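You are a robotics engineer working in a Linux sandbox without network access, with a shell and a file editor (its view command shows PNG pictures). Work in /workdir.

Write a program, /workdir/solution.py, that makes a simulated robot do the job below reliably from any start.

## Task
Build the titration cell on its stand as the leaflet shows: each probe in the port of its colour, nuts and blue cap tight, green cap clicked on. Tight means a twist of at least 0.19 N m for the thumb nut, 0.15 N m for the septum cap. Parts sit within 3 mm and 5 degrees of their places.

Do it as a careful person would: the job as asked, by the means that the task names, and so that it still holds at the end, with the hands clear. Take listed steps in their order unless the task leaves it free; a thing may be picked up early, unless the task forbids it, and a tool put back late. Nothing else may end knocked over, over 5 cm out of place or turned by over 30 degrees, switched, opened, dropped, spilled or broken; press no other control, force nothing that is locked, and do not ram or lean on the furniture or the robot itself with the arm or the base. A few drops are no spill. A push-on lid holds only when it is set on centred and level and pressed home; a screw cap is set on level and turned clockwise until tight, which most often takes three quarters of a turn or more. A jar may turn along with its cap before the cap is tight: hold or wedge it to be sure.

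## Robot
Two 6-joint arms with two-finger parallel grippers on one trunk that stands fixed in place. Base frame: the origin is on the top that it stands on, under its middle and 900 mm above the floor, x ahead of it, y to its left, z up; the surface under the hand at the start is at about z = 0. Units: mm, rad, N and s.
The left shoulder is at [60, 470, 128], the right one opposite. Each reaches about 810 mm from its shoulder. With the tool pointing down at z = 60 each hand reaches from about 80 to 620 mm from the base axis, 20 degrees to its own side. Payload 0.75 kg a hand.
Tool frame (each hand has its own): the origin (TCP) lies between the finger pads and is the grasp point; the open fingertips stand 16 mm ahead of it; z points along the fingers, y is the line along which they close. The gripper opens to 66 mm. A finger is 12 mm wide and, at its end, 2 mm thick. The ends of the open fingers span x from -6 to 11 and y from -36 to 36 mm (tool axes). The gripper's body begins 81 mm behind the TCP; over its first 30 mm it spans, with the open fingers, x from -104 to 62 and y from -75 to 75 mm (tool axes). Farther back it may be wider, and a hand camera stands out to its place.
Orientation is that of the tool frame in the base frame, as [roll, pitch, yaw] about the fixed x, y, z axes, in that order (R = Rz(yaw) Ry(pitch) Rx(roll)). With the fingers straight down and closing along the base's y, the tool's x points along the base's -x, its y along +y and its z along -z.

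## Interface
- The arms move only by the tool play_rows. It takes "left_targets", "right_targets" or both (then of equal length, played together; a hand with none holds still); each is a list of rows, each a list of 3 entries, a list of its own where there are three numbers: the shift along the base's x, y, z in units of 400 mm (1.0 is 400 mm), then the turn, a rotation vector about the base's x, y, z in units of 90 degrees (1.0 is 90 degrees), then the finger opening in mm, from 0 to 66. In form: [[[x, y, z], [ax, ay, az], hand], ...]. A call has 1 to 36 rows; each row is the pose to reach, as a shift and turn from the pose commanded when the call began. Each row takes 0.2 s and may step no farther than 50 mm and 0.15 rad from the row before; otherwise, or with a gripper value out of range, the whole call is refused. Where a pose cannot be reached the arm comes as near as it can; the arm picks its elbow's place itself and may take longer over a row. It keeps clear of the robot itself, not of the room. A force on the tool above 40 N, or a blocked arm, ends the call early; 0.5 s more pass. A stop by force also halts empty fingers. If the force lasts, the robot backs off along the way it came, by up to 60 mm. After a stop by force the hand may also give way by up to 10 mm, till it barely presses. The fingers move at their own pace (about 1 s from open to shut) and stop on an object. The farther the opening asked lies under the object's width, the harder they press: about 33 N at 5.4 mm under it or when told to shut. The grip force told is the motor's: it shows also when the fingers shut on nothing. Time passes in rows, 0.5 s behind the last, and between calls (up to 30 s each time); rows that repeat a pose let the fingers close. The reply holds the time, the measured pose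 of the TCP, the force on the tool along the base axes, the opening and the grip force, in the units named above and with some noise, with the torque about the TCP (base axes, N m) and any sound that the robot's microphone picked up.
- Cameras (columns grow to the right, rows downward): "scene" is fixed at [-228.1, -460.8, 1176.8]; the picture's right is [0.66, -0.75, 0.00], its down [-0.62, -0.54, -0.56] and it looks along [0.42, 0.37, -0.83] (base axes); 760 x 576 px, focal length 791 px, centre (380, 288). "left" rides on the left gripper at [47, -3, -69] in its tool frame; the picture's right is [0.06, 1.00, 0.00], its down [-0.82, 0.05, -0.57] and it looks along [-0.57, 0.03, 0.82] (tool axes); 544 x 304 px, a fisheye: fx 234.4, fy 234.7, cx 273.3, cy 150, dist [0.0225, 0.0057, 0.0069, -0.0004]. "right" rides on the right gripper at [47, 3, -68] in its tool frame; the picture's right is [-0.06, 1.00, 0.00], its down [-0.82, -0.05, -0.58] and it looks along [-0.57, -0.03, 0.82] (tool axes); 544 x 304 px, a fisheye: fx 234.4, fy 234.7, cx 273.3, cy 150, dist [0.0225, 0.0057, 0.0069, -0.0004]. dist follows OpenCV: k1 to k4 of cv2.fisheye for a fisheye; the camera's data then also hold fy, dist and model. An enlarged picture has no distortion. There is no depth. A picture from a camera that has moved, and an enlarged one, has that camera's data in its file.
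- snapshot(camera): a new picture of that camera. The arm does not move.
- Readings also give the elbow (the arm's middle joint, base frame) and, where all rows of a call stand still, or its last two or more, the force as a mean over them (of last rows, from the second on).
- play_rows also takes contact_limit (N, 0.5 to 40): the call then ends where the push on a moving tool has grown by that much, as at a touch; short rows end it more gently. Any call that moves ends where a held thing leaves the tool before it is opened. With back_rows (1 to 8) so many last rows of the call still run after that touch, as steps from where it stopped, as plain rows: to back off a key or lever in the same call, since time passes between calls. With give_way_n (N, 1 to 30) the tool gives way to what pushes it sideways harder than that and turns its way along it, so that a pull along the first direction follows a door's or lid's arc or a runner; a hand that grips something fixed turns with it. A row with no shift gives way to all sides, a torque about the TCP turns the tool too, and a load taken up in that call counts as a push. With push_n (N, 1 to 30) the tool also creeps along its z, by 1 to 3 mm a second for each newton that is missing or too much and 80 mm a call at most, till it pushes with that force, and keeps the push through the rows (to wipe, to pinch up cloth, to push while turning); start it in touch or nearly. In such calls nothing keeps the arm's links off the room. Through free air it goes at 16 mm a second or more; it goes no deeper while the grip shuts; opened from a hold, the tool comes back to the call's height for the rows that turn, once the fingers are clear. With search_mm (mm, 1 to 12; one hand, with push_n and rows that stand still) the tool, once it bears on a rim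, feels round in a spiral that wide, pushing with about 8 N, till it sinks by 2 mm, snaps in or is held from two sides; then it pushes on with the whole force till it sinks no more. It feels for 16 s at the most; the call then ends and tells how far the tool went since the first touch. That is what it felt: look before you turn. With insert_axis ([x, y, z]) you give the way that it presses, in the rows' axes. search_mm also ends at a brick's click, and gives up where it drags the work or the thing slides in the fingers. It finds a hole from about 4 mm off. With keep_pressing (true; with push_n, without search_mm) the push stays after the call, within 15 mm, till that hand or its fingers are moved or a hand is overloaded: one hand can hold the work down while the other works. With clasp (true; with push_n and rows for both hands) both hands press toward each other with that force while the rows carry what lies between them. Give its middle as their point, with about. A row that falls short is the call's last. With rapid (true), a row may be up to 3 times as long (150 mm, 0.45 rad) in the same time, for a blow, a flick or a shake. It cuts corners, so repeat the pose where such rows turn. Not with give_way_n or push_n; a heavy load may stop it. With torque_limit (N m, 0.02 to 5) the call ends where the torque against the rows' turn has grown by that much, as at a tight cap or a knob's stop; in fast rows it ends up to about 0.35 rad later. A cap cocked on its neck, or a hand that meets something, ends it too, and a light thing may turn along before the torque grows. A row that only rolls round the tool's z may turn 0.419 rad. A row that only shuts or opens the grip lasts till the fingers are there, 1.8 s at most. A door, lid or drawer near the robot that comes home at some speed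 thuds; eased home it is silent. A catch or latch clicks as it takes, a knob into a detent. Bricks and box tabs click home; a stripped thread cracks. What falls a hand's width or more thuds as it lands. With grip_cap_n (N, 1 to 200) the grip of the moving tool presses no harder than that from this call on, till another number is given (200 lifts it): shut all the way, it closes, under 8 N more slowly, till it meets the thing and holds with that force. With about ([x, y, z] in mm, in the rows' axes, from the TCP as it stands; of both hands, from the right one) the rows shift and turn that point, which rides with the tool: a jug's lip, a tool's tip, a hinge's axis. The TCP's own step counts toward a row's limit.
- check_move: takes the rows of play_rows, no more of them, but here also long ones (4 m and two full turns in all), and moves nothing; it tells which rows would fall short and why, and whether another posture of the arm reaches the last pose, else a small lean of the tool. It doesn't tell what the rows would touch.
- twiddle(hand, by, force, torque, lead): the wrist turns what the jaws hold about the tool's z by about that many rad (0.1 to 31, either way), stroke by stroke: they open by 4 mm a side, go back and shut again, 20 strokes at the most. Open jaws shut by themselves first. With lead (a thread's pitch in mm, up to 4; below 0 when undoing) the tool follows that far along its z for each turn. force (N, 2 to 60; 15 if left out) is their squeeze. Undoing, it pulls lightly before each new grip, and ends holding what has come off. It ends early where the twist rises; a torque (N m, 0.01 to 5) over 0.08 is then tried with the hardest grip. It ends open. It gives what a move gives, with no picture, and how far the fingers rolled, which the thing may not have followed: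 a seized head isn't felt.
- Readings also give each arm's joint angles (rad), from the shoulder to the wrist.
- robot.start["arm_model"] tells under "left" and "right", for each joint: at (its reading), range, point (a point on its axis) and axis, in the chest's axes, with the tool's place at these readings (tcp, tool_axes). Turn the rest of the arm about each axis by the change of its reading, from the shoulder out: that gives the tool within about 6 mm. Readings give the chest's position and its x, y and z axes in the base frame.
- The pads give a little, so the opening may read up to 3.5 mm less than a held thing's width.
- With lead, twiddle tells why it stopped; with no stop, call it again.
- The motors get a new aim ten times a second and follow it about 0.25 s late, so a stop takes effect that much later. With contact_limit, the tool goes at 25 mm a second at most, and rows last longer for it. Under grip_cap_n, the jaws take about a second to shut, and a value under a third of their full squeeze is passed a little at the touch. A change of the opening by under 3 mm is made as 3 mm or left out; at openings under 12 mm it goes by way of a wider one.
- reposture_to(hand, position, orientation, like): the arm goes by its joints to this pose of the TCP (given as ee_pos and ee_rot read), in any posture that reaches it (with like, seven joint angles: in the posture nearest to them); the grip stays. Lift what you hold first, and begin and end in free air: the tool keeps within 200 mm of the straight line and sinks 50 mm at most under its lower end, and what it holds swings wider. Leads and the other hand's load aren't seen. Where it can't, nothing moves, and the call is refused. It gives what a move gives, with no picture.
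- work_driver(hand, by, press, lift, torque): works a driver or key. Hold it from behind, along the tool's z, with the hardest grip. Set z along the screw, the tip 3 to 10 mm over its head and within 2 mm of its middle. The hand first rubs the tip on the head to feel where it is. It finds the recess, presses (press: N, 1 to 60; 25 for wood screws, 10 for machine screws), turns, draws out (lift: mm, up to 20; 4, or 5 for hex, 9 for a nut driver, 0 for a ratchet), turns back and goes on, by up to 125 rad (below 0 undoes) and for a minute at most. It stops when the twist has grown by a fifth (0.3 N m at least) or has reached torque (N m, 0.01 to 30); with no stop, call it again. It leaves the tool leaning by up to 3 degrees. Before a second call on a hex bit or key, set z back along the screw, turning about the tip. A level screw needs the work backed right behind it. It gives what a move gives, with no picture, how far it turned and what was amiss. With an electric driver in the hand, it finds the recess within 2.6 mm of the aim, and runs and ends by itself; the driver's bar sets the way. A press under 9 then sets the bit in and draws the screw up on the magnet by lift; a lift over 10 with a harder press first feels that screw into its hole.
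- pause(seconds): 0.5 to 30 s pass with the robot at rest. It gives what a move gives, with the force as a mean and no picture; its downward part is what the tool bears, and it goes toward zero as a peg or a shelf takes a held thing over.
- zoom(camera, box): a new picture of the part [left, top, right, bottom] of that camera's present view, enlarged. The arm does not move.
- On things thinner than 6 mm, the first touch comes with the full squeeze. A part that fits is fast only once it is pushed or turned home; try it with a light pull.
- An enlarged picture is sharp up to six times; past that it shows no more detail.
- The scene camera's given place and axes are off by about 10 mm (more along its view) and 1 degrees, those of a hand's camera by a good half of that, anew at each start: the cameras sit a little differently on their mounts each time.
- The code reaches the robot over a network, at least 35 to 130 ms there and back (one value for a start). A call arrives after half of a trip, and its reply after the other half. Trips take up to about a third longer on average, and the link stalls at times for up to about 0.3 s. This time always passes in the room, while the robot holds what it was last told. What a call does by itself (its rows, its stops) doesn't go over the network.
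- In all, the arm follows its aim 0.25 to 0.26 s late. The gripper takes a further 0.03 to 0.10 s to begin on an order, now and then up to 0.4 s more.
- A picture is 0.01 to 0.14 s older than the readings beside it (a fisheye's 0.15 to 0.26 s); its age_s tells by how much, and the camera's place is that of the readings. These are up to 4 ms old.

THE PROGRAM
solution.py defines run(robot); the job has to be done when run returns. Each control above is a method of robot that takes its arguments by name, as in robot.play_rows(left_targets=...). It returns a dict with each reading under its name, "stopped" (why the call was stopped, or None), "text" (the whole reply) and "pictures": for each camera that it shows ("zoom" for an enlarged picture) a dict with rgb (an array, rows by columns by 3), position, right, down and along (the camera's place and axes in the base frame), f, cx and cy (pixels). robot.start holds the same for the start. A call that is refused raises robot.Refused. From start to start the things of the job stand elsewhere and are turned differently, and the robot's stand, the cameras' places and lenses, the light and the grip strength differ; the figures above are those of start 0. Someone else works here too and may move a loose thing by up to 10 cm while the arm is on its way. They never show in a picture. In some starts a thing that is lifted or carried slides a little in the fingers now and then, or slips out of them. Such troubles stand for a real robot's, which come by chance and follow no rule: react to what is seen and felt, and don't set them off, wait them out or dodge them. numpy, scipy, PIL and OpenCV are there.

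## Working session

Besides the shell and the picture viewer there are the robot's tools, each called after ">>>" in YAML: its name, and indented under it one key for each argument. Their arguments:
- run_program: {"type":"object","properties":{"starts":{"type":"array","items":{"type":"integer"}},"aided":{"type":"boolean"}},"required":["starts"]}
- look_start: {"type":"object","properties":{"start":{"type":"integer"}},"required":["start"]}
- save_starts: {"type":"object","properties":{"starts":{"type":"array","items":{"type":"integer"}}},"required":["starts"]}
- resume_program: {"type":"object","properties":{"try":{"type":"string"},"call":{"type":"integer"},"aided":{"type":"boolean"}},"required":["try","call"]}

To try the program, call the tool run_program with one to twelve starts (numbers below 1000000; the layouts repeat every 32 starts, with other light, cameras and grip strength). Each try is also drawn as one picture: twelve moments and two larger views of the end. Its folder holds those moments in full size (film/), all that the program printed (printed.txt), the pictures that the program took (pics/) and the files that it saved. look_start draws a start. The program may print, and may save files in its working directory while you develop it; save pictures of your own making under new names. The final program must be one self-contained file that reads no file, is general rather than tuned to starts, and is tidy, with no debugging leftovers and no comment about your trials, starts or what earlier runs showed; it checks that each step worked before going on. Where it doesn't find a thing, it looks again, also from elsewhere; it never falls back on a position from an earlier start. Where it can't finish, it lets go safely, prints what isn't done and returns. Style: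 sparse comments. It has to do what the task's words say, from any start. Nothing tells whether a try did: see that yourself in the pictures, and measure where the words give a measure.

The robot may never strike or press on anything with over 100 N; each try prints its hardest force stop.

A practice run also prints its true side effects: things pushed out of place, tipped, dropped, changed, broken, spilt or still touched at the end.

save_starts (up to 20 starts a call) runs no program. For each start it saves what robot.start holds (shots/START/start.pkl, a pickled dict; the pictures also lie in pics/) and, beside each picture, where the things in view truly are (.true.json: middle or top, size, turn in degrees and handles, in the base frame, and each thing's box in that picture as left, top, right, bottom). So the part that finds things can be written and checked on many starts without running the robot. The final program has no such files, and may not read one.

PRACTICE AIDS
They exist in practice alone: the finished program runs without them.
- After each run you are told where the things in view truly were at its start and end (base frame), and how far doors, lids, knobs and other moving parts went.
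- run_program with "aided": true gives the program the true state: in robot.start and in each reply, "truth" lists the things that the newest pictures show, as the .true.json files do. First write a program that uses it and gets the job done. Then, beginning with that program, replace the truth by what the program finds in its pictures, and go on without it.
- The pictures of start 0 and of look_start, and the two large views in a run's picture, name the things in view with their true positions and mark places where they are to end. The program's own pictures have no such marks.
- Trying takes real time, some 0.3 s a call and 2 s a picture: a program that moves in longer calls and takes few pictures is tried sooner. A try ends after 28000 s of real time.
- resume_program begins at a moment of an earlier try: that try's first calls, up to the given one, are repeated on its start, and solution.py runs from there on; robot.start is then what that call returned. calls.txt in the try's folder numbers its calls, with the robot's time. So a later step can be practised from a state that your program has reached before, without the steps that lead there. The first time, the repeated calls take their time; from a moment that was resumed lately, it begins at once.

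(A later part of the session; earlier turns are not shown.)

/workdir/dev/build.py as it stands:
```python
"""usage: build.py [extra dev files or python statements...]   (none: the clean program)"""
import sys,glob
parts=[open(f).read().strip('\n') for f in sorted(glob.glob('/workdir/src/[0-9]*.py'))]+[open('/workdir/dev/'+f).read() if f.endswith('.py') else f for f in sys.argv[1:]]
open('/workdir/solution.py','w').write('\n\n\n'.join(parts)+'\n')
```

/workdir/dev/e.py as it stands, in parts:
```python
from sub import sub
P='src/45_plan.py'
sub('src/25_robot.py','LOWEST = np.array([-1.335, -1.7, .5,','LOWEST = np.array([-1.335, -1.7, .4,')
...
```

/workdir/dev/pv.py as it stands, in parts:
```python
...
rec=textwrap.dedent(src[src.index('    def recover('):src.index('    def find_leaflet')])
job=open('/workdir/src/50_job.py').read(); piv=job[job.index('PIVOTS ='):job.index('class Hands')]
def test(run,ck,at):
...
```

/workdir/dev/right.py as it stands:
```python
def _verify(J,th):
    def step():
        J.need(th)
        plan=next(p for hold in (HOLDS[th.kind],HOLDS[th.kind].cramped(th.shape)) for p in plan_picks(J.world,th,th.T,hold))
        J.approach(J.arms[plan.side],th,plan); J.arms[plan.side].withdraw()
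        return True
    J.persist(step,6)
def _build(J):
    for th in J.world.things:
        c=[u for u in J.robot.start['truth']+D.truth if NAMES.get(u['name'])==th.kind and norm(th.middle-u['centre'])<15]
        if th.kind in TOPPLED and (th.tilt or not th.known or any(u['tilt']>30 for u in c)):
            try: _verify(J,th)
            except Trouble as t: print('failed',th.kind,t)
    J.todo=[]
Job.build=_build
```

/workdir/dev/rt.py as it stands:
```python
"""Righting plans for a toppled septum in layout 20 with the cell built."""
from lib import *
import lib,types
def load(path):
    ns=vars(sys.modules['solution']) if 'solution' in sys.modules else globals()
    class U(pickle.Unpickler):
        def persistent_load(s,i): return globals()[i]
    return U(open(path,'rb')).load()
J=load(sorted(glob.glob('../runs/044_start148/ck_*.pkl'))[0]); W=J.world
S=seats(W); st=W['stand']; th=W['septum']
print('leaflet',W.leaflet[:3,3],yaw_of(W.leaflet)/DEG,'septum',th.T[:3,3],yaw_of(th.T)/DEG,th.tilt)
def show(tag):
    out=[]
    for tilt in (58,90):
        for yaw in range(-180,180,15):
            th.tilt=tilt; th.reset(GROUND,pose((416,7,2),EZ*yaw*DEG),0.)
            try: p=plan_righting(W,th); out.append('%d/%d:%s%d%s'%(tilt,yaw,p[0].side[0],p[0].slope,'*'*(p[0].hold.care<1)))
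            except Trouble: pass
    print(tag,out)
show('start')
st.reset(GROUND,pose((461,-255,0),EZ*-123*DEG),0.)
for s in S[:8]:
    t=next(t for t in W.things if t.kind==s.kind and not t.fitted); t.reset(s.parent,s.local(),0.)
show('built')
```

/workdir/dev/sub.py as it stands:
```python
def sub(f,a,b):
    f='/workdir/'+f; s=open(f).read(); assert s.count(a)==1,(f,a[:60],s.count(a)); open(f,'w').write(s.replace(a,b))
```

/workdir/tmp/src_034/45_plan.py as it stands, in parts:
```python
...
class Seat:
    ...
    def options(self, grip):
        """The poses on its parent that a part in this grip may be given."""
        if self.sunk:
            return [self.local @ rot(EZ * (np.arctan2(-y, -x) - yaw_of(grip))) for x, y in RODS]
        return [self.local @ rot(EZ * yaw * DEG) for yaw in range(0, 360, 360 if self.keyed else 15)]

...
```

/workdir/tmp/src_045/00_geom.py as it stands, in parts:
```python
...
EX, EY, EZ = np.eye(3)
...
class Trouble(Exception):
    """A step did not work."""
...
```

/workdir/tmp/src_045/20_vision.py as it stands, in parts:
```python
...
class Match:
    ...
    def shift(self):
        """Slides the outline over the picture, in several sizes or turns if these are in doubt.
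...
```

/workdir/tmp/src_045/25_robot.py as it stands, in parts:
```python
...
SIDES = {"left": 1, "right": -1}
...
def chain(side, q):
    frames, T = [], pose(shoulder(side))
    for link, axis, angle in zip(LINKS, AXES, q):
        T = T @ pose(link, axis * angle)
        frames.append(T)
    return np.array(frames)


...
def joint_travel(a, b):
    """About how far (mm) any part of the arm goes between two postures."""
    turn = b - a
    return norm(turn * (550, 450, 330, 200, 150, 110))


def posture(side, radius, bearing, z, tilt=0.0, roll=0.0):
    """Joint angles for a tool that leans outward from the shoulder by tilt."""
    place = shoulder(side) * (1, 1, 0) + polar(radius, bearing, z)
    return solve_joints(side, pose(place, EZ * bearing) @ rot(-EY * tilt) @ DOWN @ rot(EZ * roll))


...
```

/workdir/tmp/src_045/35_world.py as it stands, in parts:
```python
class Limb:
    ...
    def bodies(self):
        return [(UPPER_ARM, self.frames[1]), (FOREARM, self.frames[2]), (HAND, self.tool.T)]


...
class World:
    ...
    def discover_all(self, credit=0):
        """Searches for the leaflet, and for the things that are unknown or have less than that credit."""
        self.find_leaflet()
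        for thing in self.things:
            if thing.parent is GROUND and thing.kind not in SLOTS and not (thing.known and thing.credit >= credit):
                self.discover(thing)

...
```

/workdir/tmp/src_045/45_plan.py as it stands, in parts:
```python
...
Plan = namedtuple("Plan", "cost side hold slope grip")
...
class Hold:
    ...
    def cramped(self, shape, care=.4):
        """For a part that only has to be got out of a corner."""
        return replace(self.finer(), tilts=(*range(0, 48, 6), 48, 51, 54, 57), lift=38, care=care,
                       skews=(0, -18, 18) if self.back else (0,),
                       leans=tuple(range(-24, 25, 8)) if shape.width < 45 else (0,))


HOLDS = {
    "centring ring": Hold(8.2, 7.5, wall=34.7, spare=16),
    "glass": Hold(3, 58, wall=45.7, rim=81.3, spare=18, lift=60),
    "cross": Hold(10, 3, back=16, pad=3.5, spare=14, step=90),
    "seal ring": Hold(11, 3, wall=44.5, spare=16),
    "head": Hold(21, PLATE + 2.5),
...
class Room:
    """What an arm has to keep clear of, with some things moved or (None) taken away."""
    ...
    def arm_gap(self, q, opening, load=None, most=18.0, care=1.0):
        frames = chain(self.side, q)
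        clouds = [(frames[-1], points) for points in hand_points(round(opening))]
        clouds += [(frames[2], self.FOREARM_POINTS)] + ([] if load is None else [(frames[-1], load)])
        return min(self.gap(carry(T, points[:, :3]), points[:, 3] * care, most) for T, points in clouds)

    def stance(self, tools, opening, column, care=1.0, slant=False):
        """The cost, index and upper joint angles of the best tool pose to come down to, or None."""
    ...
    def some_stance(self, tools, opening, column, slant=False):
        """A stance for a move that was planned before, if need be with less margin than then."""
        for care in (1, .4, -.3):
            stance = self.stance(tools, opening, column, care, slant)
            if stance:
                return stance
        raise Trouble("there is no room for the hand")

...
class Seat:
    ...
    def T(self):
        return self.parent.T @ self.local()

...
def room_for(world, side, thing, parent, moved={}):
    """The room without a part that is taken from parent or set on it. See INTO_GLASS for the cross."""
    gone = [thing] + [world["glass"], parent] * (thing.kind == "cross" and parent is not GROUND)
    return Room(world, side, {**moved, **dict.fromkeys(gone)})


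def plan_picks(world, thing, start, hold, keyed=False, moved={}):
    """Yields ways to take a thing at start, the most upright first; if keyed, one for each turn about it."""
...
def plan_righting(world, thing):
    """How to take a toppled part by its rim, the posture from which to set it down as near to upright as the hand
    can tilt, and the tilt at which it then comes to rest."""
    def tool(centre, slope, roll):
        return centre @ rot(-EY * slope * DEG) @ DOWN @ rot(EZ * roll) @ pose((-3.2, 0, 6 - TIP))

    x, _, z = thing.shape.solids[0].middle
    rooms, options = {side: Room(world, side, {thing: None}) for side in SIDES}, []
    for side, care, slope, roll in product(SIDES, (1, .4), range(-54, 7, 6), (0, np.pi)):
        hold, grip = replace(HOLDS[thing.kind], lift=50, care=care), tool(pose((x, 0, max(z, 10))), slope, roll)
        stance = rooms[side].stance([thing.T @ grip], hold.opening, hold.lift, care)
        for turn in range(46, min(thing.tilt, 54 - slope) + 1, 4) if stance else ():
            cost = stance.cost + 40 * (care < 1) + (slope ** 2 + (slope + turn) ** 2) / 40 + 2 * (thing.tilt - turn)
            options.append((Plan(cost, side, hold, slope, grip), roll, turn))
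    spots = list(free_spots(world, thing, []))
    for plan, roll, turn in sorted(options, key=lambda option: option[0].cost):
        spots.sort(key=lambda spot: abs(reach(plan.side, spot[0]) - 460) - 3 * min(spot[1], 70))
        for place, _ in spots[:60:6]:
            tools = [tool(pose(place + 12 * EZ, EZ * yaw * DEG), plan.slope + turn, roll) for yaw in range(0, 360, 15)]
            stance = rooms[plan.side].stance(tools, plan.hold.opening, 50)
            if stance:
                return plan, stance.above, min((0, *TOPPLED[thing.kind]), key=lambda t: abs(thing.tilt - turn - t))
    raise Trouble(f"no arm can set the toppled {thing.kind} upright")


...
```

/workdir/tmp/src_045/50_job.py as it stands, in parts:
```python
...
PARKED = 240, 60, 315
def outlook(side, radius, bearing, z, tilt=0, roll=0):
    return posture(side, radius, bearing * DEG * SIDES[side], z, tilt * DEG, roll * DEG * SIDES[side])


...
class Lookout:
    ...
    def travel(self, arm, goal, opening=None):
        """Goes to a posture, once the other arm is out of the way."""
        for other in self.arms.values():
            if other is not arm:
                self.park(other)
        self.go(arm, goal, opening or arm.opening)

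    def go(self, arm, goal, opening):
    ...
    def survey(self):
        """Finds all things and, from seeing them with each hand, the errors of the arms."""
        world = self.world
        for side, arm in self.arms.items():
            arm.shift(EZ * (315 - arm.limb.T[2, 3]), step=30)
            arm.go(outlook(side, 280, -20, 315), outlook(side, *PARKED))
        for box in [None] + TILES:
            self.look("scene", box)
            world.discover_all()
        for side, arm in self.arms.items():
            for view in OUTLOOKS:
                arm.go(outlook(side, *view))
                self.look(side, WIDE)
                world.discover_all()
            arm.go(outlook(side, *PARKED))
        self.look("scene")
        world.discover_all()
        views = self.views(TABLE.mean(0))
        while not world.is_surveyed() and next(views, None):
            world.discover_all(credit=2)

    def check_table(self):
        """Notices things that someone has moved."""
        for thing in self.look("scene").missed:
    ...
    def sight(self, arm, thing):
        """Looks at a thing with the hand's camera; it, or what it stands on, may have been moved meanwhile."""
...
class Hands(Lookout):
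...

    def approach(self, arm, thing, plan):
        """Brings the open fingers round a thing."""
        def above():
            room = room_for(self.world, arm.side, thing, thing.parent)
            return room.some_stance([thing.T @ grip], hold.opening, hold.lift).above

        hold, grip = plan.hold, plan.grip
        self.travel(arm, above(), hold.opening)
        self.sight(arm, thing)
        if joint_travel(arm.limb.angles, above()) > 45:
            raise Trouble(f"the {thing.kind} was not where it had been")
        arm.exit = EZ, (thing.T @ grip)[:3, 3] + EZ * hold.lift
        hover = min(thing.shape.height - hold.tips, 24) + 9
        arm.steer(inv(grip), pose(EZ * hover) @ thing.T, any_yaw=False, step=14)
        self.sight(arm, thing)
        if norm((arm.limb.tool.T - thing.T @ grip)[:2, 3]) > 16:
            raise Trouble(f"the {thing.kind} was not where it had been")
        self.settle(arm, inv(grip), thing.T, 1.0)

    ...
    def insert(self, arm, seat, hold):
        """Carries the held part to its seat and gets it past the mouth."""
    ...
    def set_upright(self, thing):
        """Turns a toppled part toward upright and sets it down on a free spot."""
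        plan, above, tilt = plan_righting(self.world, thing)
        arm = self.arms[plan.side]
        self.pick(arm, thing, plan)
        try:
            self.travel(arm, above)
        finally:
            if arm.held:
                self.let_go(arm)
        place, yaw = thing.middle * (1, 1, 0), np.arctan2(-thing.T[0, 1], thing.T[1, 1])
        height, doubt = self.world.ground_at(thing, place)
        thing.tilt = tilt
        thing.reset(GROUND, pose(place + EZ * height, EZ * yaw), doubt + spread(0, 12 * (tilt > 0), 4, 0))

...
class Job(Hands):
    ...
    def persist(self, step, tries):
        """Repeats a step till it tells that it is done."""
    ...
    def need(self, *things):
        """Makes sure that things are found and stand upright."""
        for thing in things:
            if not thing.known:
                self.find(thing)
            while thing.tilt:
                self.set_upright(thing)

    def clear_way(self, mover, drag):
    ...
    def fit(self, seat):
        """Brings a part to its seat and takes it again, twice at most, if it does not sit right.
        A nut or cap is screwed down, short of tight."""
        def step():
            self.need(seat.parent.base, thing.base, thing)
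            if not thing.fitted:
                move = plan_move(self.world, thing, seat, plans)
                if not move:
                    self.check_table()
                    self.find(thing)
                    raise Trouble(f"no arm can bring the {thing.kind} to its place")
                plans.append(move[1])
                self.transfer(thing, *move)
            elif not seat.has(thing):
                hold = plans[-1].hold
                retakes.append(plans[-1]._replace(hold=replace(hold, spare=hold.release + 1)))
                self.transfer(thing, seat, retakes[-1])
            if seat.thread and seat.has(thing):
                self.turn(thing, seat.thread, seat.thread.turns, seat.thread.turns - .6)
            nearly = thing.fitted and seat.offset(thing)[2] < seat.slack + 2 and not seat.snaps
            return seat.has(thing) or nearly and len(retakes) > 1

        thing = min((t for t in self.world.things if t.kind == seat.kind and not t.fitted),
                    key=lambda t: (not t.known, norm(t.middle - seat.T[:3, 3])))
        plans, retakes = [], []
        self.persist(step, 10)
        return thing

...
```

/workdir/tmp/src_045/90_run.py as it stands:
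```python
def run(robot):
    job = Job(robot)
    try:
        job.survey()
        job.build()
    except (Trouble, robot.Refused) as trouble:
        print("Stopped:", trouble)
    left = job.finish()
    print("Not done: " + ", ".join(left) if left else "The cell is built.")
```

```bash
cd /workdir/dev; cat > ../tmp/ed.py <<'E'
from sub import sub
sub('src/50_job.py','''        """Finds all things and, from seeing them with each hand, the errors of the arms."""
        world = self.world
        for side, arm in self.arms.items():
            arm.shift(EZ * (315 - arm.limb.T[2, 3]), step=30)
            arm.go(outlook(side, 280, -20, 315), outlook(side, *PARKED))
''','''        """Finds all things and, from seeing them with each hand, the errors of the arms.
        Tells whether the stand is among them."""
        world = self.world
        for side, arm in self.arms.items():
            arm.go(posture(side, 290, arm.limb.angles[0], 315), outlook(side, *PARKED))
''')
sub('src/50_job.py','''            world.discover_all(credit=2)

''','''            world.discover_all(credit=2)
        return world["stand"].known

''')
sub('src/90_run.py','job.survey()','job.persist(job.survey, 3)')
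sub('src/50_job.py','''    def approach(self, arm, thing, plan):
        """Brings the open fingers round a thing."""
        def above():
            room = room_for(self.world, arm.side, thing, thing.parent)
            return room.some_stance([thing.T @ grip], hold.opening, hold.lift).above

        hold, grip = plan.hold, plan.grip
        self.travel(arm, above(), hold.opening)
        self.sight(arm, thing)
        if joint_travel(arm.limb.angles, above()) > 45:
            raise Trouble(f"the {thing.kind} was not where it had been")
        arm.exit =''','''    def overlook(self, arm, thing, plan):
        """Brings the open hand above a thing and looks at it."""
        def above():
            room = room_for(self.world, arm.side, thing, thing.parent)
            return room.some_stance([thing.T @ plan.grip], plan.hold.opening, plan.hold.lift).above

        self.travel(arm, above(), plan.hold.opening)
        self.sight(arm, thing)
        if joint_travel(arm.limb.angles, above()) > 45:
            raise Trouble(f"the {thing.kind} was not where it had been")

    def approach(self, arm, thing, plan):
        """Brings the open fingers round a thing."""
        hold, grip = plan.hold, plan.grip
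        self.overlook(arm, thing, plan)
        arm.exit =''')
sub('src/50_job.py','''        """Turns a toppled part toward upright and sets it down on a free spot."""
        plan, above, tilt''','''        """Sees from nearby how a toppled part lies, turns it toward upright and sets it down on a free spot."""
        holds = [] if thing.tilt_votes else [HOLDS[thing.kind], HOLDS[thing.kind].cramped(thing.shape)]
        for plan in islice((plan for hold in holds for plan in plan_picks(self.world, thing, thing.T, hold)), 1):
            self.overlook(self.arms[plan.side], thing, plan)
        plan, above, tilt''')
sub('src/50_job.py','''            while thing.tilt:
                self.set_upright(thing)
''','''            if thing.tilt:
                self.set_upright(thing)
            if thing.tilt:
                raise Trouble(f"the {thing.kind} does not stand upright")
''')
sub('src/50_job.py','self.persist(step, 10)','self.persist(step, 14)')
sub('src/45_plan.py','''    can tilt, and the tilt at which it then comes to rest."""''','''    can tilt, and the tilt at which it then comes to rest. In a corner it is first brought out as it lies."""''')
sub('src/45_plan.py','range(-54, 7, 6), (0, np.pi))','range(-54, 43, 6), (0, np.pi))')
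sub('src/45_plan.py','''        for turn in range(46, min(thing.tilt, 54 - slope) + 1, 4) if stance else ():
            cost = stance.cost + 40 * (care < 1) + (slope ** 2 + (slope + turn) ** 2) / 40 + 2 * (thing.tilt - turn)
            options.append((Plan(cost, side, hold, slope, grip), roll, turn))''','''        for turn in (0, *range(46, min(thing.tilt, 54 - slope) + 1, 4)) if stance else ():
            cost = stance.cost + 40 * (care < 1) + (slope ** 2 + (slope + turn) ** 2) / 40 + 2 * (thing.tilt - turn)
            options.append((Plan(cost + 500 * (not turn), side, hold, slope, grip), roll, turn))''')
E
PYTHONPATH=. python ../tmp/ed.py; awk 'length>120{print FILENAME": "FNR}' ../src/*; sed -i 's/^show(.start.)/#&/' rt.py; time python rt.py; cat > ../tmp/t2.py <<'E'
import pickle,glob,sys,numpy as np
sys.path.insert(0,'/workdir/dev')
from lib import *
class R: Refused=Exception
worst=[]
for f in glob.glob('/workdir/shots/*/start.pkl'):
    r=R(); r.start=pickle.load(open(f,'rb')); J=Job(r)
    for side,arm in J.arms.items():
        q=arm.limb.angles; g=posture(side,290,q[0],315); p=outlook(side,*PARKED)
        zs=[chain(side,q+(g-q)*s)[-1][2,3] for s in np.linspace(0,1,30)]; z2=[chain(side,g+(p-g)*s)[-1][2,3] for s in np.linspace(0,1,30)]
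        room=Room(J.world,side,{},J.arms['left' if side=='right' else 'right'].limb.bodies())
        gap=min(room.arm_gap(a+(b-a)*s,66,most=80) for a,b in((q,g),(g,p)) for s in np.linspace(0,1,8))
        worst.append((min(zs)-zs[0],min(z2),gap,q[0]*SIDES[side]))
print(np.array(worst).min(0),np.array(worst).max(0))
E
python ../tmp/t2.py
```

```text
leaflet [291.24 -78.94   0.  ] 81.0 septum [417.09   8.63   0.73] -80.98415483044982 58
built ['58/-180:r-36*', '58/-165:r-30', '58/-150:r-24', '58/-135:r-30', '58/-120:r-30', '58/-105:r-24', '58/-90:r-24', '58/-75:r-24', '58/-60:r-24', '58/-45:r-36*', '58/15:r36', '58/30:r12', '58/45:r18', '58/60:r18', '58/75:r12', '58/90:r12', '58/105:r12', '58/120:r18', '58/135:r36*', '90/-180:r-36*', '90/-165:r-30', '90/-150:r-30', '90/-135:r-36', '90/-120:r-36', '90/-105:r-30', '90/-90:r-30', '90/-75:r-36', '90/-60:r-36', '90/-45:r-36*', '90/15:r30*', '90/30:r12', '90/45:r18', '90/60:r18', '90/75:r12', '90/90:r12', '90/105:r12', '90/120:r18', '90/135:r36*']
[-23.2  315.    49.9   -1.12] [  0. 315.  80.   0.]
real	0m10.688s
user	0m15.676s
sys	0m0.102s
```

```bash
cd /workdir; python dev/build.py log.py right.py; python -m py_compile solution.py
```

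```text
(no output)
```

>>> run_program:
  starts: [262,276,283,155]
  aided: true

```text
start 262: the program ran to its end; ended at 133 s after 37 calls; force stops 0; side effects: none; picture: runs/047_start262/film.png
truly, at the start (base frame, mm): cell stirrer stand middle [305.0, 150.0, 77.0], turned -90.0 degrees; centring ring middle [486.0, 228.0, 8.0], turned 145.0 degrees; glass titration cell middle [172.0, 347.0, 41.0], turned 89.0 degrees; stirring cross middle [341.0, -199.0, 10.0], turned 69.0 degrees; seal ring middle [281.0, 564.0, 6.0], turned -20.0 degrees; cell head middle [454.0, 439.0, 16.0], turned -85.0 degrees; rubber septum middle [329.0, -122.0, 11.0], turned -134.0 degrees; drying tube middle [420.0, -70.0, 101.0], turned -90.0 degrees; platinum electrode middle [420.0, -170.0, 67.0], turned -90.0 degrees; dosing tip middle [420.0, -120.0, 63.0], turned -90.0 degrees; drain tube middle [420.0, -20.0, 63.0], turned -90.0 degrees; thumb nut middle [320.0, 302.0, 9.0], turned -142.0 degrees; thumb nut middle [231.0, -160.0, 13.0], turned 73.0 degrees; thumb nut middle [367.0, 4.0, 13.0], turned 34.0 degrees; septum cap middle [507.0, -85.0, 11.0], turned 49.0 degrees; vent cap middle [296.0, -302.0, 10.0], turned -118.0 degrees
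truly, at the end (base frame, mm): cell stirrer stand middle [305.0, 150.0, 77.0], turned -90.0 degrees; centring ring middle [486.0, 228.0, 8.0], turned 145.0 degrees; glass titration cell middle [172.0, 347.0, 41.0], turned 89.0 degrees; stirring cross middle [341.0, -199.0, 10.0], turned 69.0 degrees; seal ring middle [281.0, 564.0, 6.0], turned -20.0 degrees; cell head middle [454.0, 439.0, 16.0], turned -85.0 degrees; rubber septum middle [329.0, -122.0, 11.0], turned -134.0 degrees; drying tube middle [420.0, -70.0, 101.0], turned -90.0 degrees; platinum electrode middle [420.0, -170.0, 67.0], turned -90.0 degrees; dosing tip middle [420.0, -120.0, 63.0], turned -90.0 degrees; drain tube middle [420.0, -20.0, 63.0], turned -90.0 degrees; thumb nut middle [320.0, 302.0, 9.0], turned -142.0 degrees; thumb nut middle [231.0, -160.0, 13.0], turned 73.0 degrees; thumb nut middle [367.0, 4.0, 13.0], turned 34.0 degrees; septum cap middle [507.0, -85.0, 11.0], turned 49.0 degrees; vent cap middle [296.0, -302.0, 10.0], turned -118.0 degrees
Not done: centring ring, glass, cross, seal ring, head, nut, nut, nut, septum, blue cap, drain tube, dosing tip, electrode, drying tube, green cap
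calls 37 cpu 49 real 144

start 276: the program ran to its end; ended at 178 s after 61 calls; force stops 0; side effects: none; picture: runs/047_start276/film.png
truly, at the start (base frame, mm): cell stirrer stand middle [639.0, -119.0, 77.0], turned -84.0 degrees; centring ring middle [459.0, -245.0, 8.0], turned -71.0 degrees; glass titration cell middle [613.0, -282.0, 41.0], turned 92.0 degrees; stirring cross middle [490.0, -37.0, 6.0], turned -131.0 degrees; seal ring middle [699.0, -452.0, 6.0], turned 45.0 degrees; cell head middle [302.0, -422.0, 16.0], turned -134.0 degrees; rubber septum middle [412.0, 10.0, 8.0], turned -17.0 degrees; drying tube middle [430.0, 120.0, 101.0], turned 90.0 degrees; platinum electrode middle [430.0, 220.0, 67.0], turned 90.0 degrees; dosing tip middle [430.0, 170.0, 63.0], turned 90.0 degrees; drain tube middle [430.0, 70.0, 63.0], turned 90.0 degrees; thumb nut middle [601.0, 325.0, 9.0], turned 57.0 degrees; thumb nut middle [479.0, -141.0, 9.0], turned 14.0 degrees; thumb nut middle [604.0, 130.0, 13.0], turned -76.0 degrees; septum cap middle [364.0, 156.0, 11.0], turned 133.0 degrees; vent cap middle [503.0, 157.0, 14.0], turned -29.0 degrees
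truly, at the end (base frame, mm): cell stirrer stand middle [639.0, -119.0, 77.0], turned -84.0 degrees; centring ring middle [459.0, -245.0, 8.0], turned -71.0 degrees; glass titration cell middle [613.0, -282.0, 41.0], turned 92.0 degrees; stirring cross middle [490.0, -37.0, 6.0], turned -131.0 degrees; seal ring middle [699.0, -452.0, 6.0], turned 45.0 degrees; cell head middle [302.0, -422.0, 16.0], turned -134.0 degrees; rubber septum middle [511.0, -528.0, 7.0], turned -89.0 degrees; drying tube middle [430.0, 120.0, 101.0], turned 90.0 degrees; platinum electrode middle [430.0, 220.0, 67.0], turned 90.0 degrees; dosing tip middle [430.0, 170.0, 63.0], turned 90.0 degrees; drain tube middle [430.0, 70.0, 63.0], turned 90.0 degrees; thumb nut middle [601.0, 325.0, 9.0], turned 57.0 degrees; thumb nut middle [479.0, -141.0, 9.0], turned 14.0 degrees; thumb nut middle [604.0, 130.0, 13.0], turned -76.0 degrees; septum cap middle [364.0, 156.0, 11.0], turned 133.0 degrees; vent cap middle [503.0, 157.0, 14.0], turned -29.0 degrees
Not done: centring ring, glass, cross, seal ring, head, nut, nut, nut, septum, blue cap, drain tube, dosing tip, electrode, drying tube, green cap
calls 61 cpu 41 real 166

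start 283: the program ran to its end; ended at 273 s after 100 calls; force stops 0; side effects: none; picture: runs/047_start283/film.png
truly, at the start (base frame, mm): cell stirrer stand middle [386.0, -60.0, 77.0], turned -177.0 degrees; centring ring middle [432.0, 132.0, 8.0], turned 162.0 degrees; glass titration cell middle [141.0, 44.0, 41.0], turned -167.0 degrees; stirring cross middle [95.0, -206.0, 6.0], turned 5.0 degrees; seal ring middle [161.0, 273.0, 6.0], turned 128.0 degrees; cell head middle [544.0, 298.0, 16.0], turned -62.0 degrees; rubber septum middle [333.0, -335.0, 11.0], turned 180.0 degrees; drying tube middle [420.0, -270.0, 101.0], turned -90.0 degrees; platinum electrode middle [420.0, -370.0, 67.0], turned -90.0 degrees; dosing tip middle [420.0, -320.0, 63.0], turned -90.0 degrees; drain tube middle [420.0, -220.0, 63.0], turned -90.0 degrees; thumb nut middle [208.0, -190.0, 12.0], turned -90.0 degrees; thumb nut middle [221.0, -319.0, 10.0], turned -78.0 degrees; thumb nut middle [548.0, -403.0, 9.0], turned 118.0 degrees; septum cap middle [490.0, -236.0, 11.0], turned -117.0 degrees; vent cap middle [501.0, -348.0, 10.0], turned 44.0 degrees
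truly, at the end (base frame, mm): cell stirrer stand middle [386.0, -60.0, 77.0], turned -177.0 degrees; centring ring middle [432.0, 132.0, 8.0], turned 162.0 degrees; glass titration cell middle [141.0, 44.0, 41.0], turned -167.0 degrees; stirring cross middle [95.0, -206.0, 6.0], turned 5.0 degrees; seal ring middle [161.0, 273.0, 6.0], turned 128.0 degrees; cell head middle [544.0, 298.0, 16.0], turned -62.0 degrees; rubber septum middle [333.0, -335.0, 11.0], turned 180.0 degrees; drying tube middle [420.0, -270.0, 101.0], turned -90.0 degrees; platinum electrode middle [420.0, -370.0, 67.0], turned -90.0 degrees; dosing tip middle [420.0, -320.0, 63.0], turned -90.0 degrees; drain tube middle [420.0, -220.0, 63.0], turned -90.0 degrees; thumb nut middle [483.0, -641.0, 9.0], turned -128.0 degrees; thumb nut middle [516.0, -528.0, 9.0], turned -67.0 degrees; thumb nut middle [548.0, -403.0, 9.0], turned 118.0 degrees; septum cap middle [490.0, -236.0, 11.0], turned -117.0 degrees; vent cap middle [501.0, -348.0, 10.0], turned 44.0 degrees
Not done: centring ring, glass, cross, seal ring, head, nut, nut, nut, septum, blue cap, drain tube, dosing tip, electrode, drying tube, green cap
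calls 100 cpu 55 real 237

start 155: the program ran to its end; ended at 354 s after 124 calls; force stops 0; side effects: none; picture: runs/047_start155/film.png
truly, at the start (base frame, mm): cell stirrer stand middle [386.0, -60.0, 77.0], turned -177.0 degrees; centring ring middle [432.0, 132.0, 8.0], turned 162.0 degrees; glass titration cell middle [141.0, 44.0, 41.0], turned -167.0 degrees; stirring cross middle [95.0, -206.0, 6.0], turned 5.0 degrees; seal ring middle [161.0, 273.0, 6.0], turned 128.0 degrees; cell head middle [544.0, 298.0, 16.0], turned -62.0 degrees; rubber septum middle [333.0, -335.0, 11.0], turned 180.0 degrees; drying tube middle [420.0, -270.0, 101.0], turned -90.0 degrees; platinum electrode middle [420.0, -370.0, 67.0], turned -90.0 degrees; dosing tip middle [420.0, -320.0, 63.0], turned -90.0 degrees; drain tube middle [420.0, -220.0, 63.0], turned -90.0 degrees; thumb nut middle [208.0, -190.0, 12.0], turned -90.0 degrees; thumb nut middle [221.0, -319.0, 10.0], turned -78.0 degrees; thumb nut middle [548.0, -403.0, 9.0], turned 118.0 degrees; septum cap middle [490.0, -236.0, 11.0], turned -117.0 degrees; vent cap middle [501.0, -348.0, 10.0], turned 44.0 degrees
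truly, at the end (base frame, mm): cell stirrer stand middle [386.0, -60.0, 77.0], turned -177.0 degrees; centring ring middle [432.0, 132.0, 8.0], turned 162.0 degrees; glass titration cell middle [141.0, 44.0, 41.0], turned -167.0 degrees; stirring cross middle [95.0, -206.0, 6.0], turned 5.0 degrees; seal ring middle [161.0, 273.0, 6.0], turned 128.0 degrees; cell head middle [544.0, 298.0, 16.0], turned -62.0 degrees; rubber septum middle [333.0, -335.0, 11.0], turned 180.0 degrees; drying tube middle [420.0, -270.0, 101.0], turned -90.0 degrees; platinum electrode middle [420.0, -370.0, 67.0], turned -90.0 degrees; dosing tip middle [420.0, -320.0, 63.0], turned -90.0 degrees; drain tube middle [420.0, -220.0, 63.0], turned -90.0 degrees; thumb nut middle [517.0, -527.0, 9.0], turned -112.0 degrees; thumb nut middle [486.0, -638.0, 9.0], turned -87.0 degrees; thumb nut middle [548.0, -403.0, 9.0], turned 118.0 degrees; septum cap middle [490.0, -236.0, 11.0], turned -117.0 degrees; vent cap middle [501.0, -348.0, 10.0], turned 44.0 degrees
Not done: centring ring, glass, cross, seal ring, head, nut, nut, nut, septum, blue cap, drain tube, dosing tip, electrode, drying tube, green cap
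calls 124 cpu 87 real 314
```

```bash
cd /workdir; python - <<'E'
import pickle,glob,numpy as np
for f in sorted(glob.glob('runs/03[678]*/calls.pkl')):
    C=pickle.load(open(f,'rb'))
    v=[(min(c[2][s+'_joint angles'][3] for s in('left','right')),n) for n,c in enumerate(C,1) if 'left_joint angles' in c[2]]
    print(f.split('/')[1],'first',min(v[:4]),'later',min(v[6:]),end=' | ')
E
for s in 276 283 155; do echo; echo == $s; grep -E "RIGHT|trouble|LETGO|PICK|FIND|ADOPT.*tilt[1-9]" runs/047_start$s/log.txt | cut -c1-150; done
```

```text
036_start11 first (0.794, 4) later (0.62, 437) | 036_start16 first (0.719, 1) later (0.7, 699) | 036_start19 first (1.323, 1) later (0.628, 92) | 036_start2 first (1.325, 1) later (0.672, 619) | 036_start35 first (0.948, 4) later (0.545, 611) | 036_start37 first (0.578, 2) later (0.597, 98) | 036_start42 first (1.262, 3) later (0.649, 251) | 036_start46 first (0.604, 1) later (0.6, 649) | 036_start47 first (0.442, 4) later (0.606, 114) | 036_start49 first (0.752, 1) later (0.597, 72) | 036_start50 first (0.389, 1) later (0.613, 632) | 036_start8 first (0.637, 1) later (0.63, 652) | 037_start64 first (0.819, 1) later (0.667, 672) | 037_start65 first (0.756, 4) later (0.609, 319) | 037_start67 first (0.541, 4) later (0.532, 585) | 037_start68 first (0.321, 4) later (0.639, 189) | 037_start70 first (0.473, 1) later (0.648, 474) | 037_start71 first (1.307, 1) later (0.546, 393) | 037_start73 first (0.571, 1) later (0.569, 656) | 037_start76 first (0.557, 1) later (0.833, 217) | 037_start77 first (0.82, 4) later (0.691, 584) | 037_start79 first (0.328, 4) later (0.614, 117) | 037_start81 first (0.536, 1) later (0.656, 920) | 037_start82 first (0.508, 1) later (0.873, 120) | 038_start100 first (0.513, 4) later (0.595, 197) | 038_start66 first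 (0.738, 1) later (0.562, 660) | 038_start69 first (0.391, 4) later (0.565, 709) | 038_start72 first (0.531, 2) later (0.693, 713) | 038_start74 first (0.525, 1) later (0.744, 50) | 038_start75 first (0.808, 1) later (0.653, 436) | 038_start76 first (0.557, 1) later (0.613, 620) | 038_start78 first (0.829, 1) later (0.684, 94) | 038_start80 first (0.819, 4) later (0.707, 562) | 038_start82 first (0.515, 1) later (0.585, 567) | 038_start83 first (1.318, 1) later (0.609, 349) | 038_start99 first (0.473, 1) later (0.611, 665) | 
== 276
  5 ADOPT septum tilt 58 yaw 128 [405. -10.  12.] true [412.  10.   8.] tilt58 z[-7.0, 23.0] est-true [ -7.  -20.1   3.6]
 38 RIGHT septum 58 [417.   6.  10.]
 41 ADOPT septum tilt 58 yaw -89 [416.   8.  10.] true [412.  10.   8.] tilt58 z[-7.0, 23.0] est-true [ 3.7 -1.8  2.4]
 41 trouble the septum does not lie as it seemed to
 41 RIGHT septum 58 [416.   8.  10.]
 41 PICK septum right slope -24 [416.   8.  10.]
 50 LETGO [ 513.8 -528.9   60.2] hand tilt 34 [-0.    0.84  0.9  -0.3   1.92 -0.55]
 53 RIGHTED septum 0 [ 513. -529.    7.]
 53 PICK septum right slope 0 [ 513. -529.    7.]

== 283
  3 ADOPT nut tilt 0 yaw 1 [ 223. -329.   10.] true [ 221. -319.   10.] tilt47 z[-8.0, 28.0] est-true [ 1.9 -9.5  0.1]
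 17 ADOPT nut tilt 90 yaw 177 [ 196. -194.   13.] true [ 208. -190.   12.] tilt90 z[-5.0, 29.0] est-true [-11.6  -3.7   1.2]
 36 PICK nut right slope 0 [ 219. -319.    9.]
 39 ADOPT nut tilt 47 yaw 173 [ 219. -318.   14.] true [ 221. -319.   10.] tilt47 z[-8.0, 28.0] est-true [-1.7  1.   4.2]
 39 trouble the nut does not lie as it seemed to
 39 RIGHT nut 47 [ 219. -318.   14.]
 39 PICK nut right slope -18 [ 219. -318.   14.]
 50 LETGO [ 516.5 -527.7   64.8] hand tilt 27 [-0.1   0.83  0.87 -0.05  1.92 -0.1 ]
 53 RIGHTED nut 0 [ 517. -528.    8.]
 53 PICK nut right slope 0 [ 517. -528.    8.]
 62 RIGHT nut 90 [ 210. -188.   13.]
 64 PICK nut right slope -12 [ 210. -188.   13.]
 74 LETGO [ 487.3 -637.6   61.2] hand tilt 38 [-0.19  0.79  1.01 -0.43  1.84 -0.73]
 77 RIGHTED nut 47 [ 486. -638.   13.]
 77 trouble the nut does not stand upright
 77 RIGHT nut 47 [ 486. -638.   13.]
 80 PICK nut right slope -18 [ 485. -639.   13.]
 89 LETGO [ 483.8 -639.7   62.3] hand tilt 28 [-0.36  0.82  0.89 -0.05  1.92 -0.11]
 92 RIGHTED nut 0 [ 484. -640.    8.]
 92 PICK nut right slope 0 [ 484. -640.    8.]

== 155
  4 ADOPT nut tilt 47 yaw 121 [ 235. -185.   13.] true [ 208. -190.   12.] tilt90 z[-5.0, 29.0] est-true [27.3  4.6  0.8]
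 18 ADOPT nut tilt 0 yaw 0 [ 247. -322.   10.] true [ 221. -319.   10.] tilt47 z[-8.0, 28.0] est-true [26.4 -3.3 -0.2]
 43 ADOPT nut tilt 90 yaw 180 [ 211. -188.   14.] true [ 208. -190.   12.] tilt90 z[-5.0, 29.0] est-true [3.4 2.  1.9]
 63 RIGHT nut 90 [ 214. -190.   11.]
 65 PICK nut right slope -18 [ 213. -190.   11.]
 76 LETGO [ 519.6 -524.7   61.4] hand tilt 39 [ 0.07  0.82  0.96 -0.45  1.88 -0.73]
 79 RIGHTED nut 47 [ 519. -526.   13.]
 79 trouble the nut does not stand upright
 79 RIGHT nut 47 [ 519. -526.   13.]
 82 PICK nut right slope -18 [ 517. -527.   13.]
 91 LETGO [ 518.1 -530.1   63.9] hand tilt 27 [-0.11  0.83  0.86 -0.05  1.92 -0.11]
 94 RIGHTED nut 0 [ 518. -531.    8.]
 94 PICK nut right slope 0 [ 518. -531.    8.]
101 PICK nut right slope 0 [ 224. -319.    9.]
103 ADOPT nut tilt 47 yaw -179 [ 223. -319.   13.] true [ 221. -319.   10.] tilt47 z[-8.0, 28.0] est-true [2.4 0.3 3.4]
103 trouble the nut does not lie as it seemed to
103 RIGHT nut 47 [ 223. -319.   13.]
103 PICK nut right slope -18 [ 223. -319.   13.]
113 LETGO [ 486.1 -639.4   64.4] hand tilt 28 [-0.36  0.82  0.88 -0.05  1.92 -0.09]
116 RIGHTED nut 0 [ 487. -639.    8.]
116 PICK nut right slope 0 [ 487. -639.    8.]
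```

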